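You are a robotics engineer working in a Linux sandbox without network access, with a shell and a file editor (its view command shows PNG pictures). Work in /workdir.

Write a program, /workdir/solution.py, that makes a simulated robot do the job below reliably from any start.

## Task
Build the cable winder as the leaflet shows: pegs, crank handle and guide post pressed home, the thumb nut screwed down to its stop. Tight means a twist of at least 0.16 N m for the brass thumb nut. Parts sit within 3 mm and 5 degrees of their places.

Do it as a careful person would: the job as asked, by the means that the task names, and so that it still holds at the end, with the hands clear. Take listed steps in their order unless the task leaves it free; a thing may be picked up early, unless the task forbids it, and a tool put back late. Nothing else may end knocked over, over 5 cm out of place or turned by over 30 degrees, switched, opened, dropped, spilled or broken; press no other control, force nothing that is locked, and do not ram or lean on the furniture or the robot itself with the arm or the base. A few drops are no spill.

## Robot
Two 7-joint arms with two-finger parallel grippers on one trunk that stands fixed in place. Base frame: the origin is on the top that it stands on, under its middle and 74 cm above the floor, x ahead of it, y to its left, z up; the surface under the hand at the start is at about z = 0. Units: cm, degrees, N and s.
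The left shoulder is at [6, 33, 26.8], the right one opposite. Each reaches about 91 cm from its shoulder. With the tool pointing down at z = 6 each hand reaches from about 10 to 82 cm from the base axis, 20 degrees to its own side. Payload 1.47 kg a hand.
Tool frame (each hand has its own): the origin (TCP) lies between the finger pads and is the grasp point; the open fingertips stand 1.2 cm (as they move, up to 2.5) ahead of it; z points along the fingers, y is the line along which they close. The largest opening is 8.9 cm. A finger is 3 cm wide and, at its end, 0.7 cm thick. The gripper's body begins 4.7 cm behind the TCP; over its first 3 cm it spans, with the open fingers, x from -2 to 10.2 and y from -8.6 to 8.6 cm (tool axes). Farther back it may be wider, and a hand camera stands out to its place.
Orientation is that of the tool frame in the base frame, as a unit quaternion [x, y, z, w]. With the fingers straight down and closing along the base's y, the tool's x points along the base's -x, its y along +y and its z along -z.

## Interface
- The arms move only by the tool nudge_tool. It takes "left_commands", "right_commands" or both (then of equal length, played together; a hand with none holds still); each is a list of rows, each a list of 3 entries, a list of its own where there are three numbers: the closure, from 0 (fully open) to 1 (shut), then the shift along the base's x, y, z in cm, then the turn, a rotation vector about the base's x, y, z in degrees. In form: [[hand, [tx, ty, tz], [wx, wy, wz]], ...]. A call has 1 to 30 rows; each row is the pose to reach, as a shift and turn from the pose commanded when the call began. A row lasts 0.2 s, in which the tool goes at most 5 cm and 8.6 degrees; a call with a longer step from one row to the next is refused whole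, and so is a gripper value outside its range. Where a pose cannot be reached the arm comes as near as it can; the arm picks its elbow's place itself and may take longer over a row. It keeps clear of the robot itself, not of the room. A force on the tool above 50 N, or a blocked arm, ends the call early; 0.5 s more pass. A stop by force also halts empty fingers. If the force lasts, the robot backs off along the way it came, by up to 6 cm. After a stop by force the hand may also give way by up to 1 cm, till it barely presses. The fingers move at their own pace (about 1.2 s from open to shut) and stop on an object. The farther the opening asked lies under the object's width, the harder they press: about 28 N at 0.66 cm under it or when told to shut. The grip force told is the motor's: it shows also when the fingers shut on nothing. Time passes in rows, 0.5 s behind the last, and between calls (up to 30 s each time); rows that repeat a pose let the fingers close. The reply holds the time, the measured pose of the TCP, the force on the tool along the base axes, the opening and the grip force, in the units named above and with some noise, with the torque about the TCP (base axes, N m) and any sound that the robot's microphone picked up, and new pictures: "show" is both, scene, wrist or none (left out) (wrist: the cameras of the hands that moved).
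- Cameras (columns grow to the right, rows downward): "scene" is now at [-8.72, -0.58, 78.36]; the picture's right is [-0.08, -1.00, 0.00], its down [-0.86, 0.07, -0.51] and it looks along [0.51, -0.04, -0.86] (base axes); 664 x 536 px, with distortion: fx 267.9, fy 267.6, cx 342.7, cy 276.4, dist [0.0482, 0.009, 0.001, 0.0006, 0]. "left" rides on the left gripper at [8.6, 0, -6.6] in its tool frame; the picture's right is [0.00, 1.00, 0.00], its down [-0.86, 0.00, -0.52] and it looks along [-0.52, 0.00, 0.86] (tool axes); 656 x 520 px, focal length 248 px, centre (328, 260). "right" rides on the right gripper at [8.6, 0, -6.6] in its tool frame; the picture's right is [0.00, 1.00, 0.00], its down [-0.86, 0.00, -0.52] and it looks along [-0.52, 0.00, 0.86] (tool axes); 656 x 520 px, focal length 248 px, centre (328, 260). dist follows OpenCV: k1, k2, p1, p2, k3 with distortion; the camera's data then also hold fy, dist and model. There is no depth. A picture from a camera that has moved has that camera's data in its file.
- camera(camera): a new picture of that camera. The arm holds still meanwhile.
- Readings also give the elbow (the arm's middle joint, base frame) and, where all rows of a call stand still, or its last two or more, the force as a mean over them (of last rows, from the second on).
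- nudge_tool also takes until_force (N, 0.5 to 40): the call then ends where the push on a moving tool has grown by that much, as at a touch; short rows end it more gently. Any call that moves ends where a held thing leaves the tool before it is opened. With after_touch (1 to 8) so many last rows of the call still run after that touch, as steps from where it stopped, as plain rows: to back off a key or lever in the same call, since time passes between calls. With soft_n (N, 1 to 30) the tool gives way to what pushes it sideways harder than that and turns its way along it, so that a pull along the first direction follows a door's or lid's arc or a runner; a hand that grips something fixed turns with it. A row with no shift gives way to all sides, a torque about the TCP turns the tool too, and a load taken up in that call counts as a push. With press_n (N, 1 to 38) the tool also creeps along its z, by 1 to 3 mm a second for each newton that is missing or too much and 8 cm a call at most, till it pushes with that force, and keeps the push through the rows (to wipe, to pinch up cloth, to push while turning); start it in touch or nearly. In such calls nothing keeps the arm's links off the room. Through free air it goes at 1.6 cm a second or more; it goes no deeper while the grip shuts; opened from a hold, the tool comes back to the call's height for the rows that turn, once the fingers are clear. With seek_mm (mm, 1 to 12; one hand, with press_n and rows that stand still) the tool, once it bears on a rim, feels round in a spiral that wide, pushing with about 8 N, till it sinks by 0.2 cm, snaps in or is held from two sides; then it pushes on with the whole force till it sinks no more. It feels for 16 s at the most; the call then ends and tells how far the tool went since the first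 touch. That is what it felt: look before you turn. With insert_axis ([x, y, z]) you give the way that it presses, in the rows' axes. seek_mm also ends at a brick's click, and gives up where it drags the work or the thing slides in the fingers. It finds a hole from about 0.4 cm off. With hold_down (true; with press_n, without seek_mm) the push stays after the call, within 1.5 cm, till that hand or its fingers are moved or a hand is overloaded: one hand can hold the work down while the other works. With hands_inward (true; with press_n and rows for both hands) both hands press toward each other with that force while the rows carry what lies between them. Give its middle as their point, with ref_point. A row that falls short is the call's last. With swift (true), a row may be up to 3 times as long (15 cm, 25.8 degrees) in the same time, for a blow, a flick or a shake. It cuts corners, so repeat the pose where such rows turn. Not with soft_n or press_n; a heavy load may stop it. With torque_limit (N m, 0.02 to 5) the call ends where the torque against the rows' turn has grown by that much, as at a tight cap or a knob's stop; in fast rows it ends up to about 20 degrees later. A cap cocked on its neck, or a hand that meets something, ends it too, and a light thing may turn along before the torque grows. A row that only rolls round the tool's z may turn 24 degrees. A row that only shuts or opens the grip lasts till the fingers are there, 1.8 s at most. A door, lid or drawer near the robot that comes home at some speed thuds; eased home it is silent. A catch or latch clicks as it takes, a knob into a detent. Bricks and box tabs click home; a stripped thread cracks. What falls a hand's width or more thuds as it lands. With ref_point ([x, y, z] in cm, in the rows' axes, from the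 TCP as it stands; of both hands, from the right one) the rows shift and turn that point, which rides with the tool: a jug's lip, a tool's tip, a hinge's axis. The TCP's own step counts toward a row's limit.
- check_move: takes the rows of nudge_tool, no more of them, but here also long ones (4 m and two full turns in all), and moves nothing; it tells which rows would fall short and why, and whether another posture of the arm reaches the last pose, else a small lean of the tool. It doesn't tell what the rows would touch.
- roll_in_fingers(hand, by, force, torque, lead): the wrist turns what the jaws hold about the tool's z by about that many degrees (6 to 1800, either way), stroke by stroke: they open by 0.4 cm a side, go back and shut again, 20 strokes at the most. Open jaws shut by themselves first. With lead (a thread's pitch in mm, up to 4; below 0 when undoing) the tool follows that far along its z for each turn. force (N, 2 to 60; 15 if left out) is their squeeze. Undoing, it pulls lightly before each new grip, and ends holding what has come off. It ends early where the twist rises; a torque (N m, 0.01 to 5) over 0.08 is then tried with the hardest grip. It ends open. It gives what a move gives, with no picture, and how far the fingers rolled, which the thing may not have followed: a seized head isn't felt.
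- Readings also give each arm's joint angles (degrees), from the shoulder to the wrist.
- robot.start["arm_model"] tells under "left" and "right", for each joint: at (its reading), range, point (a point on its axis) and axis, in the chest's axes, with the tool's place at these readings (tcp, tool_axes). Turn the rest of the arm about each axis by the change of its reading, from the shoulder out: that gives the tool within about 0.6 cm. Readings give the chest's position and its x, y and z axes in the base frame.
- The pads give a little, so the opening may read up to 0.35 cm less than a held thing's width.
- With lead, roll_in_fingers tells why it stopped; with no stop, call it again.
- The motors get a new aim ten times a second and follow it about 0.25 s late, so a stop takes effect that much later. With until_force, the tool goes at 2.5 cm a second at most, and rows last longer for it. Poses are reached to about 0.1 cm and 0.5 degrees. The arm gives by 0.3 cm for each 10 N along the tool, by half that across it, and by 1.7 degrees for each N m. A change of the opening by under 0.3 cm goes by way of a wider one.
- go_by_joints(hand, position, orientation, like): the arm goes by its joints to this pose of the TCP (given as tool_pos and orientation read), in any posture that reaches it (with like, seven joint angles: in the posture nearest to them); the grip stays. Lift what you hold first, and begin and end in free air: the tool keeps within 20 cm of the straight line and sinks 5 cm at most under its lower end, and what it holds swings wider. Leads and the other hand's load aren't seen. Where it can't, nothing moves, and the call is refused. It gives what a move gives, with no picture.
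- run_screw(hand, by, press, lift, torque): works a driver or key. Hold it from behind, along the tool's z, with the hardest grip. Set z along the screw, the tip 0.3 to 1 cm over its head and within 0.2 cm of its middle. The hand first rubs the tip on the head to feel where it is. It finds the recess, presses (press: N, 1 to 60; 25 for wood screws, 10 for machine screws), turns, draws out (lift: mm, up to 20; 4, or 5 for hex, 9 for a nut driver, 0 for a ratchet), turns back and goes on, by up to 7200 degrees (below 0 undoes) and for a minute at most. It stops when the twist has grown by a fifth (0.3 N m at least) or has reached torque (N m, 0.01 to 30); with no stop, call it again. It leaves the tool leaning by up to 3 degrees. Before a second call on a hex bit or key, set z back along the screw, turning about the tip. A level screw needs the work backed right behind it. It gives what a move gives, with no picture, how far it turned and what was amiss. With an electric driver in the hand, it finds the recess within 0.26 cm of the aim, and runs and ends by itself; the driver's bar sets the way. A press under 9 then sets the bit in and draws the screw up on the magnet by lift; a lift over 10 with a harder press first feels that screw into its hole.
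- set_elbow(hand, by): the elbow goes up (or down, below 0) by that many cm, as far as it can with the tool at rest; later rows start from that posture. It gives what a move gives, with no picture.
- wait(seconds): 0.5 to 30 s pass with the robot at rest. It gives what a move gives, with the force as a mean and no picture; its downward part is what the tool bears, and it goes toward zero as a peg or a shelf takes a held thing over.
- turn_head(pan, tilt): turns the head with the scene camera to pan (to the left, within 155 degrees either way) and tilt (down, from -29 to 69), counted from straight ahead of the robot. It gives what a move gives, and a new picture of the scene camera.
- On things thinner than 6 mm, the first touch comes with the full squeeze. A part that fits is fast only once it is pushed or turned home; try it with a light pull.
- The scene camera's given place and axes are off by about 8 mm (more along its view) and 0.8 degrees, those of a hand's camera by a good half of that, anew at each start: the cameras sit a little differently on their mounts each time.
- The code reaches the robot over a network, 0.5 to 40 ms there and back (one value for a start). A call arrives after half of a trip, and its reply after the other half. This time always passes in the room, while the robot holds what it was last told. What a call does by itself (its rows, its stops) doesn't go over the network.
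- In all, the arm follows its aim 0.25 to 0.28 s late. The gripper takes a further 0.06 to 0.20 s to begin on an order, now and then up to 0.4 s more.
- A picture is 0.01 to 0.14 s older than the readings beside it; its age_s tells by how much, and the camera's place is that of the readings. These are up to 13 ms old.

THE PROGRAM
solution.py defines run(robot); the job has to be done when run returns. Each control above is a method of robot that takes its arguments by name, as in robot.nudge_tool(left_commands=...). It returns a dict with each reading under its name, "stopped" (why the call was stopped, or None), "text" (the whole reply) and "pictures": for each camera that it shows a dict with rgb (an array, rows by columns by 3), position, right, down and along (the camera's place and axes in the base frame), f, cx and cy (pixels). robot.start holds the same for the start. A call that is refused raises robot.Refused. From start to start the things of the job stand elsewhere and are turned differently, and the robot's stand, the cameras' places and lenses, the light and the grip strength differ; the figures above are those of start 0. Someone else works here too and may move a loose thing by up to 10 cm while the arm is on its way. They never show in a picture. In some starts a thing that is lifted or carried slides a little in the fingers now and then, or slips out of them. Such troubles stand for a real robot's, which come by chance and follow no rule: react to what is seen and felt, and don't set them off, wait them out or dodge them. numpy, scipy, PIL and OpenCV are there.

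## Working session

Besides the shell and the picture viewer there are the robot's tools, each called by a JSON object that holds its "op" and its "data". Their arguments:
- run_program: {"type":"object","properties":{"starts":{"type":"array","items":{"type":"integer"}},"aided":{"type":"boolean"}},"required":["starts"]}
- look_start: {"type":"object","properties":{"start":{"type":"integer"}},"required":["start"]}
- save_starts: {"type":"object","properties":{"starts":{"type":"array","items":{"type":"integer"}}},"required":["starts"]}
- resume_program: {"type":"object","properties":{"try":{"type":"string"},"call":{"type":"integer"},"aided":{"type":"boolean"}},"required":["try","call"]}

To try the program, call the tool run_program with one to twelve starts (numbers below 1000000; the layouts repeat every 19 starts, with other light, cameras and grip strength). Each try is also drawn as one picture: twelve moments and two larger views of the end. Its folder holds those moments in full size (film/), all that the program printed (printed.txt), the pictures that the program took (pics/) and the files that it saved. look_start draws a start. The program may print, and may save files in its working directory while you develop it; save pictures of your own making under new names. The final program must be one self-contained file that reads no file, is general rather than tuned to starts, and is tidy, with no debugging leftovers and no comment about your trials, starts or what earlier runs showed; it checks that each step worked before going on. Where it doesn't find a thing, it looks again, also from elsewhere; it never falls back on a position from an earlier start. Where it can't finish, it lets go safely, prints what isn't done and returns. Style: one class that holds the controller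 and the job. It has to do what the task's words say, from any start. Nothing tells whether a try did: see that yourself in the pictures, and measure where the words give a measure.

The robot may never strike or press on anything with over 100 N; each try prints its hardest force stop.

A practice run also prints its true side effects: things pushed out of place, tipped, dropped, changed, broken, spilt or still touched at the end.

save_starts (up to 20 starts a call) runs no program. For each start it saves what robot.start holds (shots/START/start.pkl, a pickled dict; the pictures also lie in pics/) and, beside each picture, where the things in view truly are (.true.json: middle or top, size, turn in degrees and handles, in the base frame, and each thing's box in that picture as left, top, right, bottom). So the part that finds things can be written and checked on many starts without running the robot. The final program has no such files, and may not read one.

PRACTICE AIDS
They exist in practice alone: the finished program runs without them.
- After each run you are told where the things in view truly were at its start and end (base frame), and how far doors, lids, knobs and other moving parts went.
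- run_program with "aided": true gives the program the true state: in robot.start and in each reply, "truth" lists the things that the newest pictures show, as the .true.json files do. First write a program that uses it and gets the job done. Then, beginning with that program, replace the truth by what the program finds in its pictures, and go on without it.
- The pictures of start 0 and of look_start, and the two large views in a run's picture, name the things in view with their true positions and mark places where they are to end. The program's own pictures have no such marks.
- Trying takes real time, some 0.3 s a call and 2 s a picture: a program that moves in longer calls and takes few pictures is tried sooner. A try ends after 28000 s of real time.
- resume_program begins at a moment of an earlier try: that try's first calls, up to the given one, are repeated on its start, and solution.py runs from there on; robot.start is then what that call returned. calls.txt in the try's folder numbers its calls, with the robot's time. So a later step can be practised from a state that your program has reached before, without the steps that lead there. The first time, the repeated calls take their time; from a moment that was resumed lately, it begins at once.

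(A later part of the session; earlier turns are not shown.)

```bash
cd /workdir && ls && cat src/p4_job.py
```

```text
build.py
cams.py
e1.py
ed.py
lst.py
mont.py
mont2.py
pics
runs
shots
solution.py
src
src_019
src_021
src_025
src_026
src_027
src_030
start0
sumr.sh
t1.py
t10.py
t11.py
t12.py
t13.py
t14.py
t15.py
t16.py
t17.py
t18.py
t19.py
t2.py
t20.py
t21.py
t22.py
t23.py
t24.py
t25.py
t26.py
t27.py
t28.py
t29.py
t3.py
t30.py
t31.py
t32.py
t33.py
t34.py
t35.py
t36.py
t37.py
t38.py
t39.py
t4.py
t40.py
t41.py
t42.py
t43.py
t44.py
t45.py
t5.py
t6.py
t7.py
t8.py
t9.py
unused.py
v
from p3_plan import *


# ---------------------------------------------------------------------------- the controller and the job

# Two rounds of looks for each hand: x, distance from the foot toward its own side, the camera's swing and its tilt.
STATIONS = [[(24, 10, -130, 25), (38, 0, -50, 15), (40, 18, 20, 20), (28, 26, 110, 10)],
            [(30, 3, 130, 20), (44, 14, -110, 15), (32, 30, -60, 28), (24, 14, 30, 25)]]
SPINS = range(0, 360, 15)
# Offsets (x, y, turn) from the measured place, for one try after another at an insertion.
SEARCH = [(0, 0, 0), (0, 0, 0), (.12, 0, 2), (-.12, 0, -2), (0, .12, 4), (0, -.12, -4)]
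NUT_TORQUE = .22
TRIES = 12  # for each part


class CableWinder:
    """Drives the robot and builds the winder.  Any trouble raises RuntimeError, and leads to a fresh survey."""

    def __init__(self, robot):
        self.robot, self.reply = robot, dict(robot.start)
        self.closure = {hand: 0. for hand in SIDE}
        self.parked = set()
        self.correction = {hand: np.zeros(6) for hand in SIDE}
        self.calibrated = False
        self.lost = True               # whether the winder has to be sought with the head's camera
        self.drawn = False             # whether the foot has been drawn out
        self.started = False           # whether any part has been gripped yet
        self.tight = False             # whether the nut's twist has been felt; no picture shows that
        self.foot = self.spool = None  # the foot, and the pose of what turns on its axle
        self.done = []                 # the seats that are filled
        self.loose = []                # the block and the parts on the table
        self.clutter = np.zeros(AREA.shape[:2])
        self.hand = self.hold = None   # the hand that holds a part, and that part's pose in its tool frame
        self.grasp = None              # that pose when the part was gripped, or when it last slid
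        self.doubted = set()           # the kinds of things whose places were doubted in this step
        self.tried = []                # the lines of sight of the ways that were taken in this step

    # ------------------------------------------------------------------------ moving

    def pose(self, hand):
        return tool_reading(self.reply, hand)

    def rows(self, hand, poses):
        start, start_rot = self.pose(hand)
        rows, twist = [], np.zeros(3)
        for pos, rot in poses:
            short = turn_between(start_rot, rot)
            twist = short + 360 * unit(short) * round((twist - short) @ unit(short) / 360)
            rows.append([self.closure[hand], (pos - start).tolist(), twist.tolist()])
        return {hand + "_commands": rows}

    def nudge(self, hand, poses, **options):
        """One call of rows.  Returns False if it ended at the touch that was asked for."""
        self.reply = self.robot.nudge_tool(**self.rows(hand, poses), **options)
        stopped = self.reply["stopped"]
        if stopped and "as much as was asked" not in stopped:
            raise RuntimeError(f"the {hand} hand was {stopped}")
        return not stopped

    def move(self, hand, poses, pace=4., **options):
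        """Go through some poses, at a pace in cm for each row.  Returns False if a touch ended the move."""
        steps = subdivide([self.pose(hand), *poses], pace, 6.5)
        for first in range(0, len(steps), 20):
            part = steps[first:first + 20]
            if not self.nudge(hand, part, **options):
                return False
            if np.linalg.norm(self.pose(hand)[0] - part[-1][0]) > 1:
                raise RuntimeError(f"the {hand} hand fell short")
        return True

    def lower(self, hand, pose, heights):
        """Come down toward a pose in stages, taking out some sideways error at each.  Returns False at a touch."""
        for height in heights:
            pos, rot = self.pose(hand)
            aim = pose[0] + height * UP
            aim[:2] -= .45 * (aim - pos)[:2] * (np.linalg.norm((aim - pos)[:2]) < .25)
            if not self.move(hand, [(aim, pose[1] if height > .6 else rot)], 1.5, until_force=6):
                return False
        return True

    def held_by(self, hand):
        return self.hold if hand == self.hand else None

    def lift(self, hand):
        """Rise clear of the table's things, or as far as the arm can."""
        self.nudge(hand, subdivide([self.pose(hand), aloft(self.pose(hand), self.held_by(hand))], 1.5, 6.5))

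    def way(self, hand, pose, hold=None):
        """The poses that lead a lifted hand round to the place above a pose."""
        start, end = aloft(self.pose(hand), self.held_by(hand)), aloft(pose, hold or self.held_by(hand))
        return [staged(start), *arc(hand, staged(start), staged(end)), end]

    def can_reach(self, hand, pose, hold=None):
        """Whether a hand gets to a pose, and far enough above it for a part that it will hold there."""
        self.make_room(hand)
        poses = self.way(hand, pose, hold)
        verdict = self.robot.check_move(**self.rows(hand, [*poses, raised(poses[-1], 1), pose]))
        return "every row is in reach" in verdict["text"]

    def travel(self, hand, pose):
        self.make_room(hand)
        self.parked.discard(hand)
        self.move(hand, self.way(hand, pose), 3. if self.hand == hand else 4.)
        if self.reply[hand + "_elbow"][2] < 35:
            self.reply = self.robot.set_elbow(hand=hand, by=30)

    def park(self, hand):
        if hand not in self.parked:
            self.move(hand, self.way(hand, (np.array([30, 56 * SIDE[hand], 30]), attitude(44 * SIDE[hand]))))
            self.parked.add(hand)

    def make_room(self, hand):
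        self.park(other_hand(hand))

    def set_opening(self, hand, opening, wait=True):
        """Ask for an opening: at once, or along with the next move."""
        self.closure[hand] = float(np.clip(1 - opening / 8.9, 0, 1))
        if wait:
            self.nudge(hand, [self.pose(hand)] * 3)

    # ------------------------------------------------------------------------ looking

    def look(self, hand):
        self.nudge(hand, [self.pose(hand)], show="wrist")
        return mounted(make_view(self.reply, hand), self.correction[hand])

    def past_held(self, view):
        """A view in which nothing is sought behind the part that its own hand holds."""
        if view.hand != self.hand:
            return view
        points = surface(self.hold)
        return Record(**{**vars(view), "boxes": np.concatenate([view.boxes, [[points.min(0), points.max(0)]]])})

    def seated(self, seat, frames=None):
        """A part at its seat; the post's is on the foot and all others are on the spool."""
        frame = (frames or (self.foot, self.spool))[seat.kind != "post"]
        return body(seat.kind, frame.pos + frame.rot @ [seat.x, seat.y, seat.z], frame.rot)

    def winder(self, frames=None):
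        return [frames[0] if frames else self.foot] + [self.seated(seat, frames) for seat in self.done]

    def in_hand(self):
        return [carried(self.hold, self.pose(self.hand))] if self.hand else []

    def fit_winder(self, views, frames, play=.3, reaches=(5, 3, 2, 1.5)):
        """The foot's and the spool's poses that suit the pictures near given ones, and the share of edges found."""
        def moved(x):
            foot = shifted(frames[0], np.insert(x[:3], 2, 0))
            return foot, body("spool", foot.pos + [x[3], x[4], 0], turn(x[5] * UP) @ frames[1].rot)

        result = fit(lambda x: list(product(views, self.winder(moved(x)))), [play, play, 2, .05, .05, 4], reaches,
                     lambda x: self.winder(moved(x)) + self.in_hand())
        shares, counts = (values[::len(self.done) + 1] for values in (result.shares, result.counts))
        return Record(frames=moved(result.x), share=result.share, foot_share=shares @ counts / max(counts.sum(), 1))

    def track_winder(self, view):
        result = self.fit_winder([view], (self.foot, self.spool), reaches=(8, 5, 3, 2, 1.5))
        if result.share < .5:
            raise RuntimeError("the winder isn't where it was")
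        self.foot, self.spool = result.frames

    def find_winder(self, views):
        """Find the winder where it was, or else anywhere on the table.  Returns whether it is found."""
        def best(guesses):
            return best_fit(self.fit_winder(views, frames, .5, (6, 4, 2, 1.5)) for frames in guesses)

        result = best([(self.foot, self.spool)])
        discs = [seat for seat in self.done if seat.kind in DISCS]
        rough = rough_flat(views, "foot", discs[-1:]) if result.share < .65 else None
        if rough:
            foot = best([(foot, foot) for foot in (rough, turned(rough, 180 * UP))]).frames[0]
            angles = range(0, [1, 90, 360][len(discs)], 15)
            result = best_fit([result, best([(foot, shifted(foot, [0, 0, 0, angle])) for angle in angles])])
        self.foot, self.spool = result.frames
        return max(result.share, result.foot_share) > .55

    def over_seat(self, views, seat, height):
        """The part that the pictures show at a seat, near some height, with the share of its edges found."""
        part = shifted(self.seated(seat), [0, 0, height - seat.z, 0])
        others = [self.seated(other) for other in self.done if other != seat] + [self.foot] + self.in_hand()
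        result = fit(lambda x: list(product(views, [shifted(part, x)])), [.04, .04, .3, 1], (4, 3, 2, 1.5),
                     lambda x: others)
        return Record(**vars(shifted(part, result.x)), share=result.share)

    def is_seated(self, views, seat):
        part = self.over_seat(views, seat, seat.z)
        return part.share > .55 and abs(part.pos[2] - seat.z) < .3

    def track_hold(self, view, spread=(.02, .1, .3, .5, 1.5, 3)):
        """Measure how the held part sits between the fingers; it may have slid down, or even tipped."""
        def attempt(depth, tip):
            start = slid(self.grasp, down, np.array([0, 0, depth, 0, tip, 0]))
            result = fit(lambda x: [(view, carried(slid(start, down, x), pose))], spread, (6, 4, 2, 1.5),
                         lambda x: self.winder())
            return np.average([result.share, .6], weights=[result.counts[0], 15]), slid(start, down, result.x)

        self.check_grip()
        pose = self.pose(self.hand)
        down = -pose[1][2]
        share, self.hold = attempt(0, 0)
        for doubt, tips in ((.65, [0]), (.42, [-20, -10, 10, 20])):
            if share < doubt:
                attempts = [attempt(depth, tip) for depth, tip in product((-.5, 0, .5, 1, 1.5), tips)]
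                better, hold = max(attempts, key=lambda result: result[0])
                if better > max(share + .15, .5):
                    share, self.hold, self.grasp = better, hold, hold
        if share < .3:
            raise RuntimeError(f"the {self.hold.kind} isn't seen between the fingers")

    def is_holding(self):
        width, force = self.reply[self.hand + "_grip_width"], self.reply[self.hand + "_grip_force"]
        return width > self.hold.width - .55 and force > 5

    def check_grip(self):
        if not self.is_holding():
            raise RuntimeError(f"the {self.hold.kind} isn't in the fingers")

    # ------------------------------------------------------------------------ surveying

    def spot_foot(self):
        """Find the foot roughly with the head's camera, moving the arms and the head if need be."""
        foot = None if self.foot else rough_flat([prepared(make_view(self.robot.start, "scene"))], "foot")
        for pan in (0, -40, 40):
            if foot is None:
                for hand in SIDE:
                    self.park(hand)
                self.reply = self.robot.turn_head(pan=pan, tilt=60)
                foot = rough_flat([prepared(make_view(self.reply, "scene"))], "foot")
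        if foot is None:
            raise RuntimeError("the winder's foot isn't seen")
        self.foot = self.spool = foot

    def look_round(self, stations):
        """Pictures of the table from both hands."""
        views = []
        for hand in sorted(SIDE, key=lambda hand: hand in self.parked):
            if hand != self.hand:
                self.set_opening(hand, .6, wait=False)
            for x, away, swing, tilt in stations:
                pos = np.array([x, SIDE[hand] * max(SIDE[hand] * self.foot.pos[1] + away, -10), 23])
                pose = pos, attitude(bearing(pos - SHOULDER[hand]) + SIDE[hand] * swing, tilt)
                if self.can_reach(hand, pose):
                    self.travel(hand, pose)
                    views.append(self.past_held(self.look(hand)))
        return [prepared(view) for view in views]

    def calibrate(self, views):
        """Learn how the hand cameras sit on their mounts, from the foot, the block and the discs.

        Where a camera's pictures are matched badly, the fit begins anew from another guess.
        """
        flats = [flat for flat in (rough_flat(views, kind) for kind in FACE) if flat]
        if len(flats) < 2:
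            raise RuntimeError("too little of the kit is seen")
        start, best, chance = self.correction, 0, np.random.default_rng(0)
        for _ in range(15):
            result = fit_mounts(views, flats, start)
            worse = min(SIDE, key=result.shares.get)
            if result.shares[worse] > best:
                self.correction, best = result.corrections, result.shares[worse]
            if best > .78:
                break
            start = {**self.correction, worse: chance.normal(0, MOUNT_SPREAD)}
        self.calibrated = best > .7
        return [mounted(view, self.correction[view.hand]) for view in views]

    def next_seats(self):
        """The empty seats of the leaflet's next step."""
        empty = [seat for seat in SEATS if seat not in self.done]
        return [seat for seat in empty if seat.kind == empty[0].kind]

    def missing(self):
        """The kinds of the parts that are neither mounted, held nor known to be on the table."""
        kinds = [seat.kind for seat in SEATS if seat not in self.done]
        for thing in self.loose + self.in_hand():
            if thing.kind in kinds:
                kinds.remove(thing.kind)
        return kinds

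    def take_stock(self, views):
        """Bring the winder, the loose parts and the clutter up to date with some pictures."""
        self.done += [seat for seat in self.next_seats()
                      if not self.hand and (self.tight or seat.kind != "nut") and self.is_seated(views, seat)]
< truncated lines 352-475 >
...acles()
        room = CELL * distance_transform_edt(~(around(self.winder() + self.loose, 0) | (self.clutter > 0)))
        merit = np.minimum(room - RADIUS[kind], 5) - .12 * np.linalg.norm(AREA - [32, self.foot.pos[1] / 3, 0], axis=-1)
        while merit.max() > -3:
            spot = AREA[np.unravel_index(merit.argmax(), merit.shape)]
            merit[np.linalg.norm(AREA - spot, axis=-1) < 6] = -9
            plans = []
            for place in (resting(self.hold, spot, yaw) for yaw in SPINS):
                holds = [self.hold, holds_for(place)[0]] if is_lying(place) else [self.hold]
                plans += product(*[postures(hold, place, [0], 1.8, *obstacles) for hold in holds])
            for plan in sorted(plans, key=lambda plan: sum(way.cost for way in plan)):
                if all(way.hand == hand and way.cost < 3 for way in plan) and all(map(self.is_reachable, plan)):
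                    return plan[0]
        raise RuntimeError(f"there is no free spot for the {kind}")

    # ------------------------------------------------------------------------ taking up and setting down

    def track_part(self, view, part, close=False):
        """A loose part as a picture shows it; from close by, it may turn out to be the other way round."""
        others = [thing for thing in self.winder() + self.loose if thing is not part]
        found = refined([view], part, others, reaches=(7, 4, 2, 1.5))
        if close:
            found = either_way([view], found, others, bias=.03)
        if found.share < .3:
            raise RuntimeError(f"the {part.kind} isn't where it was")
        part.pos, part.rot = found.pos, found.rot

    def check_neighbours(self, view, part):
        """Raise if something that could have come near a part has left its place."""
        known = self.winder() + self.loose
        for thing in [self.foot] + self.loose:
            if thing is not part and np.linalg.norm(thing.pos - part.pos) < 22 and thing.kind not in self.doubted:
                found = refined([self.past_held(view)], thing, [other for other in known if other is not thing])
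                if found.count > 40 and found.share < .35:
                    self.doubted.add(thing.kind)
                    raise RuntimeError(f"the {thing.kind} isn't where it was")

    def grip(self, hand, hold, part):
        """Close the fingers on a part that rests between them, and measure how it sits."""
        self.set_opening(hand, hold.width - .85)
        pos, rot = self.pose(hand)
        self.hand, self.started = hand, True
        axes = hold.rot if part.kind in SMALL else rot.T @ part.rot
        middle = (centre(part) - pos) @ rot * [1, 0, 1]
        self.hold = Record(**{**vars(hold), "pos": middle - axes[:, 2] * LENGTH[part.kind] / 2, "rot": axes})
        self.check_grip()
        self.loose = [thing for thing in self.loose if thing is not part]
        self.hold.width, self.grasp = self.reply[hand + "_grip_width"], self.hold
        self.track_hold(self.look(hand), (.1, .15, .015, .5, 1, 2))
        self.grasp = self.hold

    def let_go(self, margin):
        hand, width = self.hand, self.hold.width
        self.hand = self.hold = None
        self.set_opening(hand, width + margin)

    def come_down(self, way, heights):
        if not self.lower(way.hand, tool_pose(way.hold, way.place, way.spin), heights):
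            raise RuntimeError(f"the {way.hand} hand touched something on its way down")

    def pick(self, way):
        """Grip a part where it is, unless the close look shows that it lies the other way round."""
        hand, hold, part = way.hand, way.hold, way.place
        direction = part.rot[:, 2].copy()
        self.tried.append(sight_line(way))
        self.set_opening(hand, way.opening, wait=False)
        self.travel(hand, way.pose)
        view = self.look(hand)
        self.track_part(view, part)
        self.check_neighbours(view, part)
        above = surface(part)[:, 2].max() + 1.3 + fingertip(hold.width) - way.pose[0][2]
        self.come_down(way, [above])
        self.track_part(self.look(hand), part, close=True)
        if part.rot[:, 2] @ direction < 0:
            return self.lift(hand)
        self.come_down(way, [above - .5, .7, 0])
        self.grip(hand, hold, part)

    def set_down(self):
        """Put the held part on the table, to be gripped anew."""
        hand, way = self.hand, self.choose_rest()
        self.travel(hand, way.pose)
        view = self.look(hand)
        self.track_hold(view)
        self.check_neighbours(view, way.place)
        way.hold = self.hold
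        lowest = min(0, clearances(tool_pose(self.hold, way.place), self.hold.width).min())
        self.come_down(way, [2 - lowest, .7 - lowest])
        self.land(1.2)
        self.loose.append(way.place)

    def land(self, depth):
        """Lower the held part till it touches, let go of it and lift the hand."""
        hand = self.hand
        self.move(hand, [raised(self.pose(hand), -depth)], depth / 12, until_force=2)
        self.let_go(1.8)
        self.lift(hand)

    def draw_out(self, base):
        """Draw the foot by its axle a little away from an arm's base, which leaves no room at the post's hole."""
        taken = around(self.loose, 1) | (self.clutter > 0)
        away = DRAW * unit((self.goal(SEATS[-1]).pos - base) * [1, 1, 0])
        shift = min((turn(angle * UP) @ away for angle in (0, -25, 25, -50, 50)),
                    key=lambda shift: np.sum(taken & footprint(shifted(self.foot, [*shift, 0]))))
        obstacles = self.obstacles(but=self.foot)
        way = self.cheapest([way for tilt in TILTS
                             for way in postures(standing_hold("foot", 5.5, tilt), self.foot, SPINS, 1.8, *obstacles)])
        if way is None:
            raise RuntimeError("the axle is out of reach")
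        self.set_opening(way.hand, way.opening, wait=False)
        self.travel(way.hand, way.pose)
        self.track_winder(self.look(way.hand))
        way.place = self.foot
        self.come_down(way, [7.5, .7, 0])
        self.set_opening(way.hand, 0)
        self.drawn, (pos, rot) = True, self.pose(way.hand)
        self.move(way.hand, [(pos + shift, rot)], .3)
        self.set_opening(way.hand, way.opening)
        self.foot = self.spool = shifted(self.foot, [*(self.pose(way.hand)[0] - pos)[:2], 0, 0])
        self.lift(way.hand)
        self.survey()

    # ------------------------------------------------------------------------ mounting

    def depth(self, seat):
        """How far the held part has gone onto the axle or into its hole."""
        return seat.entry - self.in_hand()[0].pos[2]

    def has_entered(self, seat):
        aside = (self.in_hand()[0].pos - self.goal(seat).pos)[:2]
        return np.linalg.norm(aside) < .3 and .3 < self.depth(seat) < seat.entry - seat.z + .3

    def sink(self, seat, depth, pace, force):
        """Lower the held part to a depth.  Returns False if it met a force on the way."""
        return depth <= self.depth(seat) or self.move(
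            self.hand, [raised(self.pose(self.hand), self.depth(seat) - depth)], pace, until_force=force)

    def press(self, rows, **options):
        still = self.rows(self.hand, [self.pose(self.hand)] * rows)
        self.reply = self.robot.nudge_tool(**still, insert_axis=[0, 0, -1], **options)
        self.check_grip()

    def press_home(self, seat):
        """Press a pin into its hole.  Returns whether it snapped in."""
        self.sink(seat, 1.4, .12, 5)
        for force in (13, 20):
            snapped = "snap" in str(self.reply.get("heard"))
            self.press(8, press_n=force)
            if snapped or "snap" in str(self.reply.get("heard")):
                return True
            if self.depth(seat) < .3:
                return False
        return self.depth(seat) > seat.entry - seat.z - .15

    def slide_on(self, seat):
        """Let a part down the axle, feeling round where it catches.  Returns whether it came far enough."""
        full = seat.entry - self.goal(seat).pos[2]
        stages = [(min(full, 1.7), .15), (full - 1.3, .5), (full + .3 * (seat.kind != "ring"), .15)]
        for tries_left in (2, 1, 0):
            all(self.sink(seat, depth, pace, 4) for depth, pace in stages)
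            if self.depth(seat) > full - (.8 if seat.kind == "ring" else .25):
                return True
            if tries_left:
                self.press(2, press_n=4, seek_mm=3)
        return False

    def tighten(self):
        """Screw the nut down until the twist shows that it has met its stop."""
        hand, width = self.hand, self.hold.width
        pos, rot = self.pose(hand)
        height = min(RELEASE["nut"], self.in_hand()[0].pos[2]) + GRIP_HEIGHTS["nut"][0] + fingertip(width)
        centred = np.append(self.foot.pos[:2], height), attitude(heading_of(rot))
        self.hand = self.hold = None
        if np.linalg.norm(centred[0] - pos) > .25 or rot[2, 2] > -.999:
            self.set_opening(hand, width + 1)
            self.move(hand, [centred])
        for _ in range(4):
            self.reply = self.robot.roll_in_fingers(hand=hand, by=1080, force=15, torque=NUT_TORQUE, lead=1.25)
            self.closure[hand] = 1 - self.reply[hand + "_grip_width"] / 8.9
            if self.reply["stopped"]:
                break
        self.tight = "rose to the torque" in str(self.reply["stopped"])
        self.move(hand, arc(hand, self.pose(hand), centred))
        if not self.tight:
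            raise RuntimeError("the nut didn't come tight")

    def insert(self, seat):
        return self.press_home(seat) if seat.kind in PINS else self.slide_on(seat)

    def turn_crank(self):
        """With the handle still in the fingers, set the discs square to the foot as the leaflet shows them."""
        def spool_yaw():
            return bearing(self.in_hand()[0].pos - self.foot.pos) + 45

        for _ in range(3):
            pos, rot = self.pose(self.hand)
            angle = wrap(bearing(self.foot.rot[:, 0]) - spool_yaw(), 90)
            back = turn(np.clip(angle, -10, 10) * UP)
            if abs(angle) > 1.5:
                self.move(self.hand, [(self.foot.pos + back @ (pos - self.foot.pos), back @ rot)], .2, until_force=6)
        self.spool.rot = turn(spool_yaw() * UP)

    def complete(self, seat):
        """Leave an inserted part as it has to be, and look whether it sits there."""
        hand = self.hand
        if seat.kind in DISCS:
            yaw, home = bearing(self.in_hand()[0].rot[:, 0]), bearing(self.foot.rot[:, 0])
            if seat.kind == "blue":
                yaw = home + wrap(yaw - home, 90)
            self.spool = body("spool", self.foot.pos, turn(yaw * UP))
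        if seat.kind == "handle":
            self.turn_crank()
        if seat.kind == "nut":
            self.tighten()
        else:
            self.let_go(1)
        self.lift(hand)
        view = self.look(hand)
        self.done.append(seat)
        result = self.fit_winder([view], (self.foot, self.spool), reaches=(8, 5, 3, 2, 1.5))
        self.foot, self.spool = result.frames
        if result.share < .5 or not self.is_seated([view], seat):
            raise RuntimeError(f"the {self.done.pop().kind} isn't seen at its seat")
        print(f"The {seat.kind} is mounted.")

    def mount(self, way):
        hand, seat = self.hand, way.seat

        def aim(offset=(0, 0, 0)):
            goal = shifted(self.goal(seat, seat.entry), np.insert(offset, 2, 0))
            return tool_pose(self.hold, goal, way.spin)

        def align():
            view = self.look(hand)
            self.track_hold(view)
            self.track_winder(view)

        self.tried.append(sight_line(way))
        self.travel(hand, way.pose)
        align()
        for offset in SEARCH:
            self.lower(hand, aim(), [1.6, 1])
            align()
            if self.lower(hand, aim(offset), [.7, .45, .3, .18]) and self.insert(seat):
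                return self.complete(seat)
            self.move(hand, [raised(self.pose(hand), max(self.depth(seat), -.5) + 1.6)], .5)
        self.lift(hand)
        self.set_down()
        raise RuntimeError(f"the {seat.kind} didn't go in")

    # ------------------------------------------------------------------------ the job

    def step(self):
        """Bring the next part to its seat, or at least nearer to it."""
        seats = self.next_seats()
        for base in SHOULDER.values():
            cramped = np.linalg.norm((self.goal(SEATS[-1]).pos - base)[:2]) < CRAMPED
            if cramped and not (self.drawn or self.hand) and len(self.done) < 2:
                self.draw_out(base)
        if not self.hand:
            self.pick(self.choose_pick(seats) or self.choose_rescue(seats[0].kind))
        if self.hand:
            for seat in filter(self.has_entered, seats):
                if self.insert(seat):
                    return self.complete(seat)
            self.lift(self.hand)
            way = self.choose_mounting(seats)
            if way:
                self.mount(way)
            else:
                self.set_down()

    def recover(self):
        """Notice if the held part is gone, and lift the hands clear."""
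        if self.hand and not self.is_holding():
            self.hand = self.hold = None
        for hand in SIDE:
            if hand not in self.parked:
                if hand != self.hand:
                    free = self.reply[hand + "_grip_width"] + (1 if self.reply[hand + "_grip_force"] > 5 else 0)
                    self.set_opening(hand, max(free, 8.9 * (1 - self.closure[hand])))
                self.lift(hand)

    def build(self):
        surveyed, tries = False, 0
        while len(self.done) < len(SEATS) and tries < TRIES:
            count = len(self.done)
            try:
                if not surveyed:
                    self.recover()
                    self.survey()
                    surveyed = True
                if len(self.done) < len(SEATS):
                    self.step()
            except (RuntimeError, self.robot.Refused) as trouble:
                print(f"Trouble: {trouble}.")
                surveyed = False
            tries += 1
            if len(self.done) > count:
                tries, self.doubted, self.tried = 0, set(), []

    def finish(self):
        """Put down what is still held, take the hands away, and tell what is left undone."""
        for action in (self.recover, lambda: self.hand and self.set_down(), lambda: self.hand and self.land(CLEAR + 1),
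                       lambda: self.park("left"), lambda: self.park("right")):
            try:
                action()
            except (RuntimeError, self.robot.Refused) as trouble:
                print(f"Trouble: {trouble}.")
        undone = [seat.kind for seat in SEATS if seat not in self.done]
        print("Not done: " + ", ".join(undone) if undone else "The cable winder is built.")


def run(robot):
    job = CableWinder(robot)
    job.build()
    job.finish()
```

```bash
cd /workdir && cat src/p3_plan.py && cat build.py && cat src/nut.txt && cat ed.py && cat sumr.sh
```

```text
from p2_find import *


# ---------------------------------------------------------------------------- holding things

# How far above a standing part's underside the fingertips go; the first is preferred.
GRIP_HEIGHTS = {"ring": [.2], "nut": [.25], "blue": [1.8], "yellow": [1.3],
                "peg": [2.3], "handle": [2.65], "post": [4.3, 5.6]}
TILTS = (0, -18, 18, -35, 35)
SKEWS = (0, -7, 7, -14, 14, -21, 21)  # of a pin that is gripped end to end
# How far from a lying part's lower end it is gripped, and the tilt of the grip from which it can be stood up.
LYING_GRIP = {"ring": 1.3, "nut": 1.4, "peg": 3.4, "handle": 3.8, "post": 6.1}
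SLANT = 55
PAD = np.array([0, 0, 1.5])  # the middle of the finger pads' contact, in the tool frame
CLEAR = 14.3                 # all that is carried stays above this height
OPEN_X = 24                  # from this x on the gripper can turn without meeting the mast or an arm's base
CRAMPED = 14                 # a hole nearer than this to an arm's base is out of reach beside the spool
DRAW = 4.2                   # how far the foot may be drawn out for that
RELEASE = {"ring": 4.9, "nut": 11.0}  # where these are let go: the palm meets the axle, and the thread begins


def width_between(kind, low, high):
    radii, heights = np.array(PROFILE[kind]).T
    return 2 * radii[(heights >= low - .01) & (heights <= high + .01)].max()


def hold_at(part, heading, tilt, spot, width, cost, spare=False):
    """A part's pose in the frame of a tool that has its fingertips' lowest corner at a spot."""
    tool, corner = attitude(heading, tilt), np.array([-1.5 * np.sign(tilt), 0, fingertip(width)])
    return Record(kind=part.kind, pos=corner + (part.pos - spot) @ tool, rot=tool.T @ part.rot,
                  width=width, cost=cost, spare=spare)


def standing_hold(kind, height, tilt, cost=0):
    """A hold on a standing part, from a height upward, with its axis through the middle of the pads."""
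    aside = (1.55 * np.sin(np.radians(tilt)) - 1.5 * np.sign(tilt)) * np.cos(np.radians(tilt))
    return hold_at(body(kind, [0, 0, 0]), 0, tilt, [aside, 0, height], width_between(kind, height, 99),
                   cost + abs(tilt) / 15 + (tilt > 0))


def lying_hold(kind, heading, tilt):
    """A hold on a lying part, with the fingertips just over the table."""
    spot = [LYING_GRIP[kind] - LENGTH[kind] / 2, 0, .15]
    return hold_at(posed(kind, np.zeros(3), 0, 90), heading, tilt, spot, 2 * RADIUS[kind], abs(tilt) / 30)


def holds_for(part):
    """The usual holds on a part; on a lying one, the first is that from which it can be stood up."""
    if is_lying(part):
        holds = [lying_hold(part.kind, heading, tilt) for heading, tilt in [(180, SLANT), *product((0, 180), TILTS)]]
        return list(filter(is_firm, holds))
    return [standing_hold(part.kind, height, tilt, 2 * rank)
            for rank, height in enumerate(GRIP_HEIGHTS[part.kind]) for tilt in TILTS if is_upright(part)]


def spare_holds(part):
    """Holds that only serve to move a small part out of a tight spot: anywhere on it, or end to end."""
    kind, axis, floor = part.kind, part.rot[:, 2], surface(part)[:, 2].min()
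    on_end = abs(axis[2]) > .99
    grips = [(angle, 2 * RADIUS[kind]) for angle in ([90] if on_end else [-90, 90])]
    if abs(axis[2]) < .2:
        grips += [(angle + skew, LENGTH[kind]) for angle in (0, 180) for skew in (SKEWS if kind in PINS else [0])]
    for (angle, width), tilt, aside in product(grips, (*TILTS, -SLANT, SLANT), np.arange(-3.5, 3.6, .25)):
        heading = bearing(part.rot[:, 1]) + angle
        offset = aside * turn(heading * UP)[:, 0]
        beside = centre(part)[2] + (offset @ axis) * axis[2] - RADIUS[kind]
        height = floor + GRIP_HEIGHTS[kind][0] if on_end else max(floor, beside) + .15
        spot = np.append((centre(part) + offset)[:2], height)
        hold = hold_at(part, heading, tilt, spot, width, abs(tilt) / 15 + (width == LENGTH[kind]), spare=True)
        hold.cost += abs(centre(hold)[0]) + abs(wrap(angle, 90)) / 10
        if is_firm(hold) and clearances(tool_pose(hold, resting(hold, np.zeros(3))), width)[-4:].min() > .5:
            yield hold


def is_firm(hold):
    """Whether a small part has enough of its thick length between the pads; held end to end, both its ends."""
    def between_pads(heights):
        x, _, z = (hold.pos + np.outer(heights, hold.rot[:, 2])).T
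        return (np.abs(x) < 1.3) & (z > .3) & (z < fingertip(hold.width) - .15)

    if abs(hold.rot[1, 2]) > .7:
        return between_pads([0, LENGTH[hold.kind]]).all()
    thick = [height for radius, height in PROFILE[hold.kind] if radius > RADIUS[hold.kind] - .21]
    return between_pads(np.arange(min(thick), max(thick), .1)).sum() >= 4


def can_stand(hold):
    """Whether a hold lets the part be brought upright without tilting the tool too far."""
    return hold.rot[2, 2] < -.68


def resting(hold, spot, yaw=0):
    """A held part on a spot of the table: upright if the hold allows it, else on its side."""
    return posed(hold.kind, spot, yaw, 0 if can_stand(hold) else 90)


def tool_pose(hold, place, spin=0):
    """The tool's pose that puts a held part at a place, spun about its own axis."""
    rot = place.rot @ turn(spin * UP) @ hold.rot.T
    return place.pos - rot @ hold.pos, rot


def carried(hold, pose):
    """A held part where a pose of the tool puts it."""
    return body(hold.kind, pose[0] + pose[1] @ hold.pos, pose[1] @ hold.rot)


def slid(hold, down, change):
    """A hold in which the part has moved (across, between the pads, down) and turned; down is in the tool frame."""
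    down, rot = unit(down * [1, 0, 1]), turn(change[3:])
    shift = change[:3] @ [np.cross([0, 1, 0], down), [0, 1, 0], down]
    return Record(**{**vars(hold), "pos": PAD + shift + rot @ (hold.pos - PAD), "rot": rot @ hold.rot})


def raised(pose, height):
    return pose[0] + height * UP, pose[1]


def aloft(pose, hold):
    """A pose, raised till the fingers and what they hold clear all that stands on the table."""
    lowest = min(pose[0][2] - 3.2, surface(carried(hold, pose))[:, 2].min() if hold else np.inf)
    return raised(pose, max(0, CLEAR - lowest))


def staged(pose):
    """A pose moved out from between the mast and the arms' bases."""
    return np.maximum(pose[0], [OPEN_X, -np.inf, -np.inf]), pose[1]


def box_points(boxes, step=.6):
    return np.concatenate([list(product(*[np.linspace(a, b, int(2 + (b - a) / step)) for a, b in zip(low, high)]))
                           for low, high in boxes])


def robot_points(pan):
    """Points on the mast and its bracket, in the space behind it, and on the room that the arms' bases claim."""
    columns = [(0, 0, 4.7, 0, 7), (-.5, 0, 1.8, 7, 40), (-4, 0, 1.8, 0, 40), (-7.5, 0, 1.8, 0, 40)]
    columns += [(x, y, radius, 0, top) for x, y, _ in SHOULDER.values() for radius, top in ((7.9, 8), (5.3, 36))]
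    rings = [circle(x, y, z, radius, int(8 * radius))[0]
             for x, y, radius, low, high in columns for z in np.arange(low, high + .1)]
    return np.concatenate(rings + [box_points([((-10, -2.5, 8.9), (6.3, 2.5, 10.3))], .8) @ turn(pan * UP).T])


def gap(points, pose, opening):
    """The least distance between some points and the gripper; below 0 if one is inside it."""
    local = ((points - pose[0]) @ pose[1]).astype(np.float32)
    boxes = gripper_boxes(opening).astype(np.float32)[:, :, None]
    gaps = np.maximum(boxes[:, 0] - local, local - boxes[:, 1])
    return np.min(np.linalg.norm(np.maximum(gaps, 0), axis=-1) + np.minimum(gaps.max(-1), 0), initial=9)


def clearances(pose, opening):
    """How high each of the gripper's boxes is above the table."""
    return pose[0][2] + (gripper_boxes(opening) * pose[1][2]).min(1).sum(1)


def strain(hand, pose):
    """A cost for how near an arm is to its limits at a pose."""
    wrist = pose[0] - 24.7 * pose[1][:, 2] - SHOULDER[hand]
    along = wrist @ pose[1][:, 2]
    distance = np.hypot(along, np.linalg.norm(wrist - along * pose[1][:, 2]) - 7.6)
    swing = max(abs(polar(hand, end)[3]) for end in (pose, staged(pose)))
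    if not 12.7 < distance < 64 or swing > 155:
        return np.inf
    return max(0, 17 - distance) ** 2 / 2 + max(0, distance - 48) ** 2 / 30 + max(0, swing - 115) ** 2 / 500


def postures(hold, place, spins, margin, solid, guessed):
    """The ways for either hand to have a held part at a place, with what they cost.

    solid are points of known things and guessed are points on top of unknown ones.
    """
    solid, guessed = (points[np.linalg.norm((points - place.pos)[:, :2], axis=1) < 30] for points in (solid, guessed))
    ways, opening = [], hold.width + margin
    for spin in spins:
        pose = tool_pose(hold, place, spin)
        strains = {hand: strain(hand, pose) for hand in SIDE}
        possible = min(strains.values()) < np.inf and clearances(pose, opening)[-4:].min() > .3
        room = gap(solid, pose, opening) if possible else -1
        if room > (-.15 if hold.spare else .1):
            cost = 6 * max(0, 1.2 - room) ** 2 + 40 * max(0, .1 - room)
            cost += 6 * max(0, 1 - gap(guessed, pose, opening)) ** 2
            ways += [Record(hand=hand, hold=hold, place=place, spin=spin, pose=pose, opening=opening,
                            cost=cost + extra, reachable=None) for hand, extra in strains.items() if extra < np.inf]
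    return ways


def sight_line(way):
    """The place of a way's part, and that of the camera as it looks at it from a little higher."""
    return np.array([centre(way.place), way.pose[0] + way.pose[1] @ CAMERA + 5 * UP])


def is_obstructed(way, solid):
    return cdist(np.linspace(*sight_line(way), 20)[3:], solid).min() < .7


def other_hand(hand):
    return "left" if hand == "right" else "right"


def turning_cost(pick, put):
    """A cost for the turn between two ways; a disc's holes have to come out along the foot, as in the leaflet."""
    spin = put.spin - pick.spin
    if pick.hold.kind in DISCS and spin % 90:
        return np.inf
    swings = [polar(way.hand, way.pose)[3] for way in (pick, put)]
    return abs(swings[1] - swings[0]) / 200 + 2 * (pick.hold.kind == "yellow" and spin != 0)
import sys,re
text='\n'.join(re.sub(r'^from p\d\w* import \*\n\n','',open(f'/workdir/src/{n}.py').read(),flags=re.M) for n in ('p1_vision','p2_find','p3_plan','p4_job'))
if sys.argv[1:]!=['final']:
    text+='\n\n'+open('/workdir/src/trace.txt').read()
    for extra in sys.argv[1:]: text+='\n'+open(extra).read()
open('/workdir/solution.py','w').write(text)
compile(text,'solution.py','exec')
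print(len(text.split('\n')),'lines')
# ---- test: the first two tightenings are cut short, and one peg is let go unpressed in its hole
_tighten=CableWinder.tighten; _cuts=[2,1] if int(_tm.time())%2 else [1,1]
class _Cut:
    def __init__(s,r,n): s.r,s.n=r,n
    def __getattr__(s,a): return getattr(s.r,a)
    def roll_in_fingers(s,**k):
        if len(_cuts)==0: k['by']=min(k['by'],60) if s.first==2 else k['by']
        r=dict(s.r.roll_in_fingers(**k)); s.n-=1
        if s.n==0: r['stopped']='test cut'
        return r
_first=_cuts[0]
def _cut(s):
    if not _cuts: return _tighten(s)
    robot=s.robot; s.robot=_Cut(robot,_cuts.pop(0)); s.robot.first=_first
    try: return _tighten(s)
    finally: s.robot=robot
CableWinder.tighten=_cut
_press_home=CableWinder.press_home; _left=set()
def _unpressed(s,seat):
    if len(s.done) in (3,8,9) and len(s.done) not in _left:
        _left.add(len(s.done)); s.sink(seat,1.4,.12,5); s.let_go(1); raise RuntimeError('test unpressed '+seat.kind)
    return _press_home(s,seat)
CableWinder.press_home=_unpressed
def sub(path,old,new):
    s=open(path).read(); assert s.count(old)==1,(path,old[:60],s.count(old)); open(path,'w').write(s.replace(old,new))
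def between(path,a,b,new):
    s=open(path).read(); assert s.count(a)==1,(a,s.count(a)); i=s.index(a); j=s.index(b,i); open(path,'w').write(s[:i]+new+s[j:])
P1,P2,P3,P4=['/workdir/src/%s.py'%n for n in ('p1_vision','p2_find','p3_plan','p4_job')]
#!/bin/bash
# short account of tries: sumr.sh RUN
for d in $(ls -d /workdir/runs/$1_start* | sort -t t -k3 -n); do echo "== $(basename $d) $(tail -1 $d/calls.txt)"; grep "^Trouble\|^DROPPED\|^Not done\|^The cable\|CRASH\|Error\|^SET_DOWN\|REFUSED\|^cpu" $d/printed.txt | cut -c1-200 | uniq -c; echo "   seeks $(grep -c seek_mm $d/printed.txt), aligns $(grep -c '\* track_winder' $d/printed.txt)"; done
```

```bash
cd /workdir && sed -n 250,385p src/p4_job.py
```

```text
        Where a camera's pictures are matched badly, the fit begins anew from another guess.
        """
        flats = [flat for flat in (rough_flat(views, kind) for kind in FACE) if flat]
        if len(flats) < 2:
            raise RuntimeError("too little of the kit is seen")
        start, best, chance = self.correction, 0, np.random.default_rng(0)
        for _ in range(15):
            result = fit_mounts(views, flats, start)
            worse = min(SIDE, key=result.shares.get)
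            if result.shares[worse] > best:
                self.correction, best = result.corrections, result.shares[worse]
            if best > .78:
                break
            start = {**self.correction, worse: chance.normal(0, MOUNT_SPREAD)}
        self.calibrated = best > .7
        return [mounted(view, self.correction[view.hand]) for view in views]

    def next_seats(self):
        """The empty seats of the leaflet's next step."""
        empty = [seat for seat in SEATS if seat not in self.done]
        return [seat for seat in empty if seat.kind == empty[0].kind]

    def missing(self):
        """The kinds of the parts that are neither mounted, held nor known to be on the table."""
        kinds = [seat.kind for seat in SEATS if seat not in self.done]
        for thing in self.loose + self.in_hand():
            if thing.kind in kinds:
                kinds.remove(thing.kind)
        return kinds

    def take_stock(self, views):
        """Bring the winder, the loose parts and the clutter up to date with some pictures."""
        self.done += [seat for seat in self.next_seats()
                      if not self.hand and (self.tight or seat.kind != "nut") and self.is_seated(views, seat)]
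        gone = self.missing() if self.started else []
        earlier, self.loose = [thing for thing in self.loose if thing.kind in SMALL], []
        for kind in ["block"] + [kind for kind in DISCS if kind in self.missing()]:
            self.loose += find_flat(views, kind, self.winder())
        for seat in self.next_seats():
            if seat.kind in gone and seat.kind in self.missing():
                heights = np.arange(seat.z, seat.entry + .4, .4)
                part = best_fit(self.over_seat(views, seat, height) for height in heights)
                self.loose += [part] * bool(part.share > .65)
        self.loose += find_small(views, self.missing(), self.winder() + self.loose, earlier)
        self.clutter = clutter_heights(views, self.winder() + self.loose)

    def survey(self):
        """Find the winder and all parts; what the first round of looks misses is sought from other places."""
        if self.lost:
            self.spot_foot()
        views = []
        for stations in STATIONS:
            views += self.look_round(stations)
            if not self.calibrated:
                views = self.calibrate(views)
            self.lost = not self.find_winder(views)
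            if not self.lost:
                self.take_stock(views)
                if not self.missing():
                    return
        if self.lost:
            raise RuntimeError("the winder isn't seen")

    # ------------------------------------------------------------------------ planning

    def obstacles(self, but=None):
        """Points of the known things, and points on top of the unknown ones."""
        solid = [surface(thing) for thing in self.winder() + self.loose if thing is not but]
        guessed = (AREA + self.clutter[..., None] * UP)[::2, ::2][self.clutter[::2, ::2] > 0]
        return np.concatenate(solid + [robot_points(self.reply["head pan, tilt"][0])]), guessed

    def goal(self, seat, height=None):
        """A part over its seat, by default at the height where the hand is done with it."""
        goal = self.seated(seat)
        if seat.kind not in PINS:
            goal.pos[:2] = self.foot.pos[:2]
        goal.pos[2] = RELEASE.get(seat.kind, seat.z) if height is None else height
        return goal

    def repeats(self, way):
        """How often a way like this one has been taken in vain."""
        return sum(np.linalg.norm(sight_line(way) - line) < 5 for line in self.tried)

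    def mountings(self, hold, seats, spins=SPINS):
        """The ways to bring a held part to one of some seats."""
        if hold.spare or not can_stand(hold) or (hold.kind == "nut" and hold.rot[2, 2] > -.99):
            return []
        ways, obstacles = [], self.obstacles()
        for seat in seats:
            for way in postures(hold, self.goal(seat), spins, 1, *obstacles):
                entering = self.goal(seat, seat.entry + 1)
                pos, rot = tool_pose(hold, entering, way.spin)
                unseen = hidden(entering.pos + np.outer([0, .5, 1, 2], UP), pos + rot @ CAMERA, self.winder())
                way.seat, way.cost = seat, way.cost + 3 * unseen.sum() + self.repeats(way)
                ways.append(way)
        return ways

    def is_reachable(self, way):
        if way.reachable is None:
            way.reachable = self.can_reach(way.hand, way.pose, way.hold)
        return way.reachable

    def cheapest(self, ways):
        """The cheapest of some ways that is in reach, or None."""
        return next(filter(self.is_reachable, sorted(ways, key=lambda way: way.cost)[:50]), None)

    def picks(self, part, holds, margin):
        """The ways to take up a part by some holds."""
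        obstacles, spins = self.obstacles(but=part), SPINS if is_upright(part) or is_upright(flipped(part)) else [0]
        ways = [way for hold in holds for way in postures(hold, part, spins, margin, *obstacles)]
        for way in ways:
            way.cost += way.hold.cost + 4 * is_obstructed(way, obstacles[0])
            way.cost += 2 * self.repeats(way) + .5 * (way.hand in self.parked)
        return ways

    def choose_pick(self, seats):
        """The best way to take up a part for some seats by a usual hold, if possible with no second grip; or None."""
        picks, mountings = [], {}
        for part in self.loose:
            for number, hold in enumerate(holds_for(part) if part.kind == seats[0].kind else []):
                key = is_lying(part), number
                if key not in mountings:
                    mountings[key] = self.mountings(hold, seats)
                picks += [(pick, mountings[key]) for pick in self.picks(part, [hold], 1.8)]
        regrip = 10 + min((put.cost for puts in mountings.values() for put in puts), default=0)
        plans = [(pick.cost + regrip + 8 * (not can_stand(pick.hold)), pick, pick) for pick, _ in picks]
        plans += [(pick.cost + put.cost + turning_cost(pick, put), pick, put)
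                  for pick, puts in picks for put in puts if put.hand == pick.hand]
        for cost, pick, put in sorted(plans, key=lambda plan: plan[0]):
            ruled_out = cost == np.inf or False in (pick.reachable, put.reachable)
            if not ruled_out and self.is_reachable(pick) and self.is_reachable(put):
                return pick
        return None

    def choose_rescue(self, kind):
        """A way to take up a part that lies awkwardly, or else a small part that hems it in."""
```

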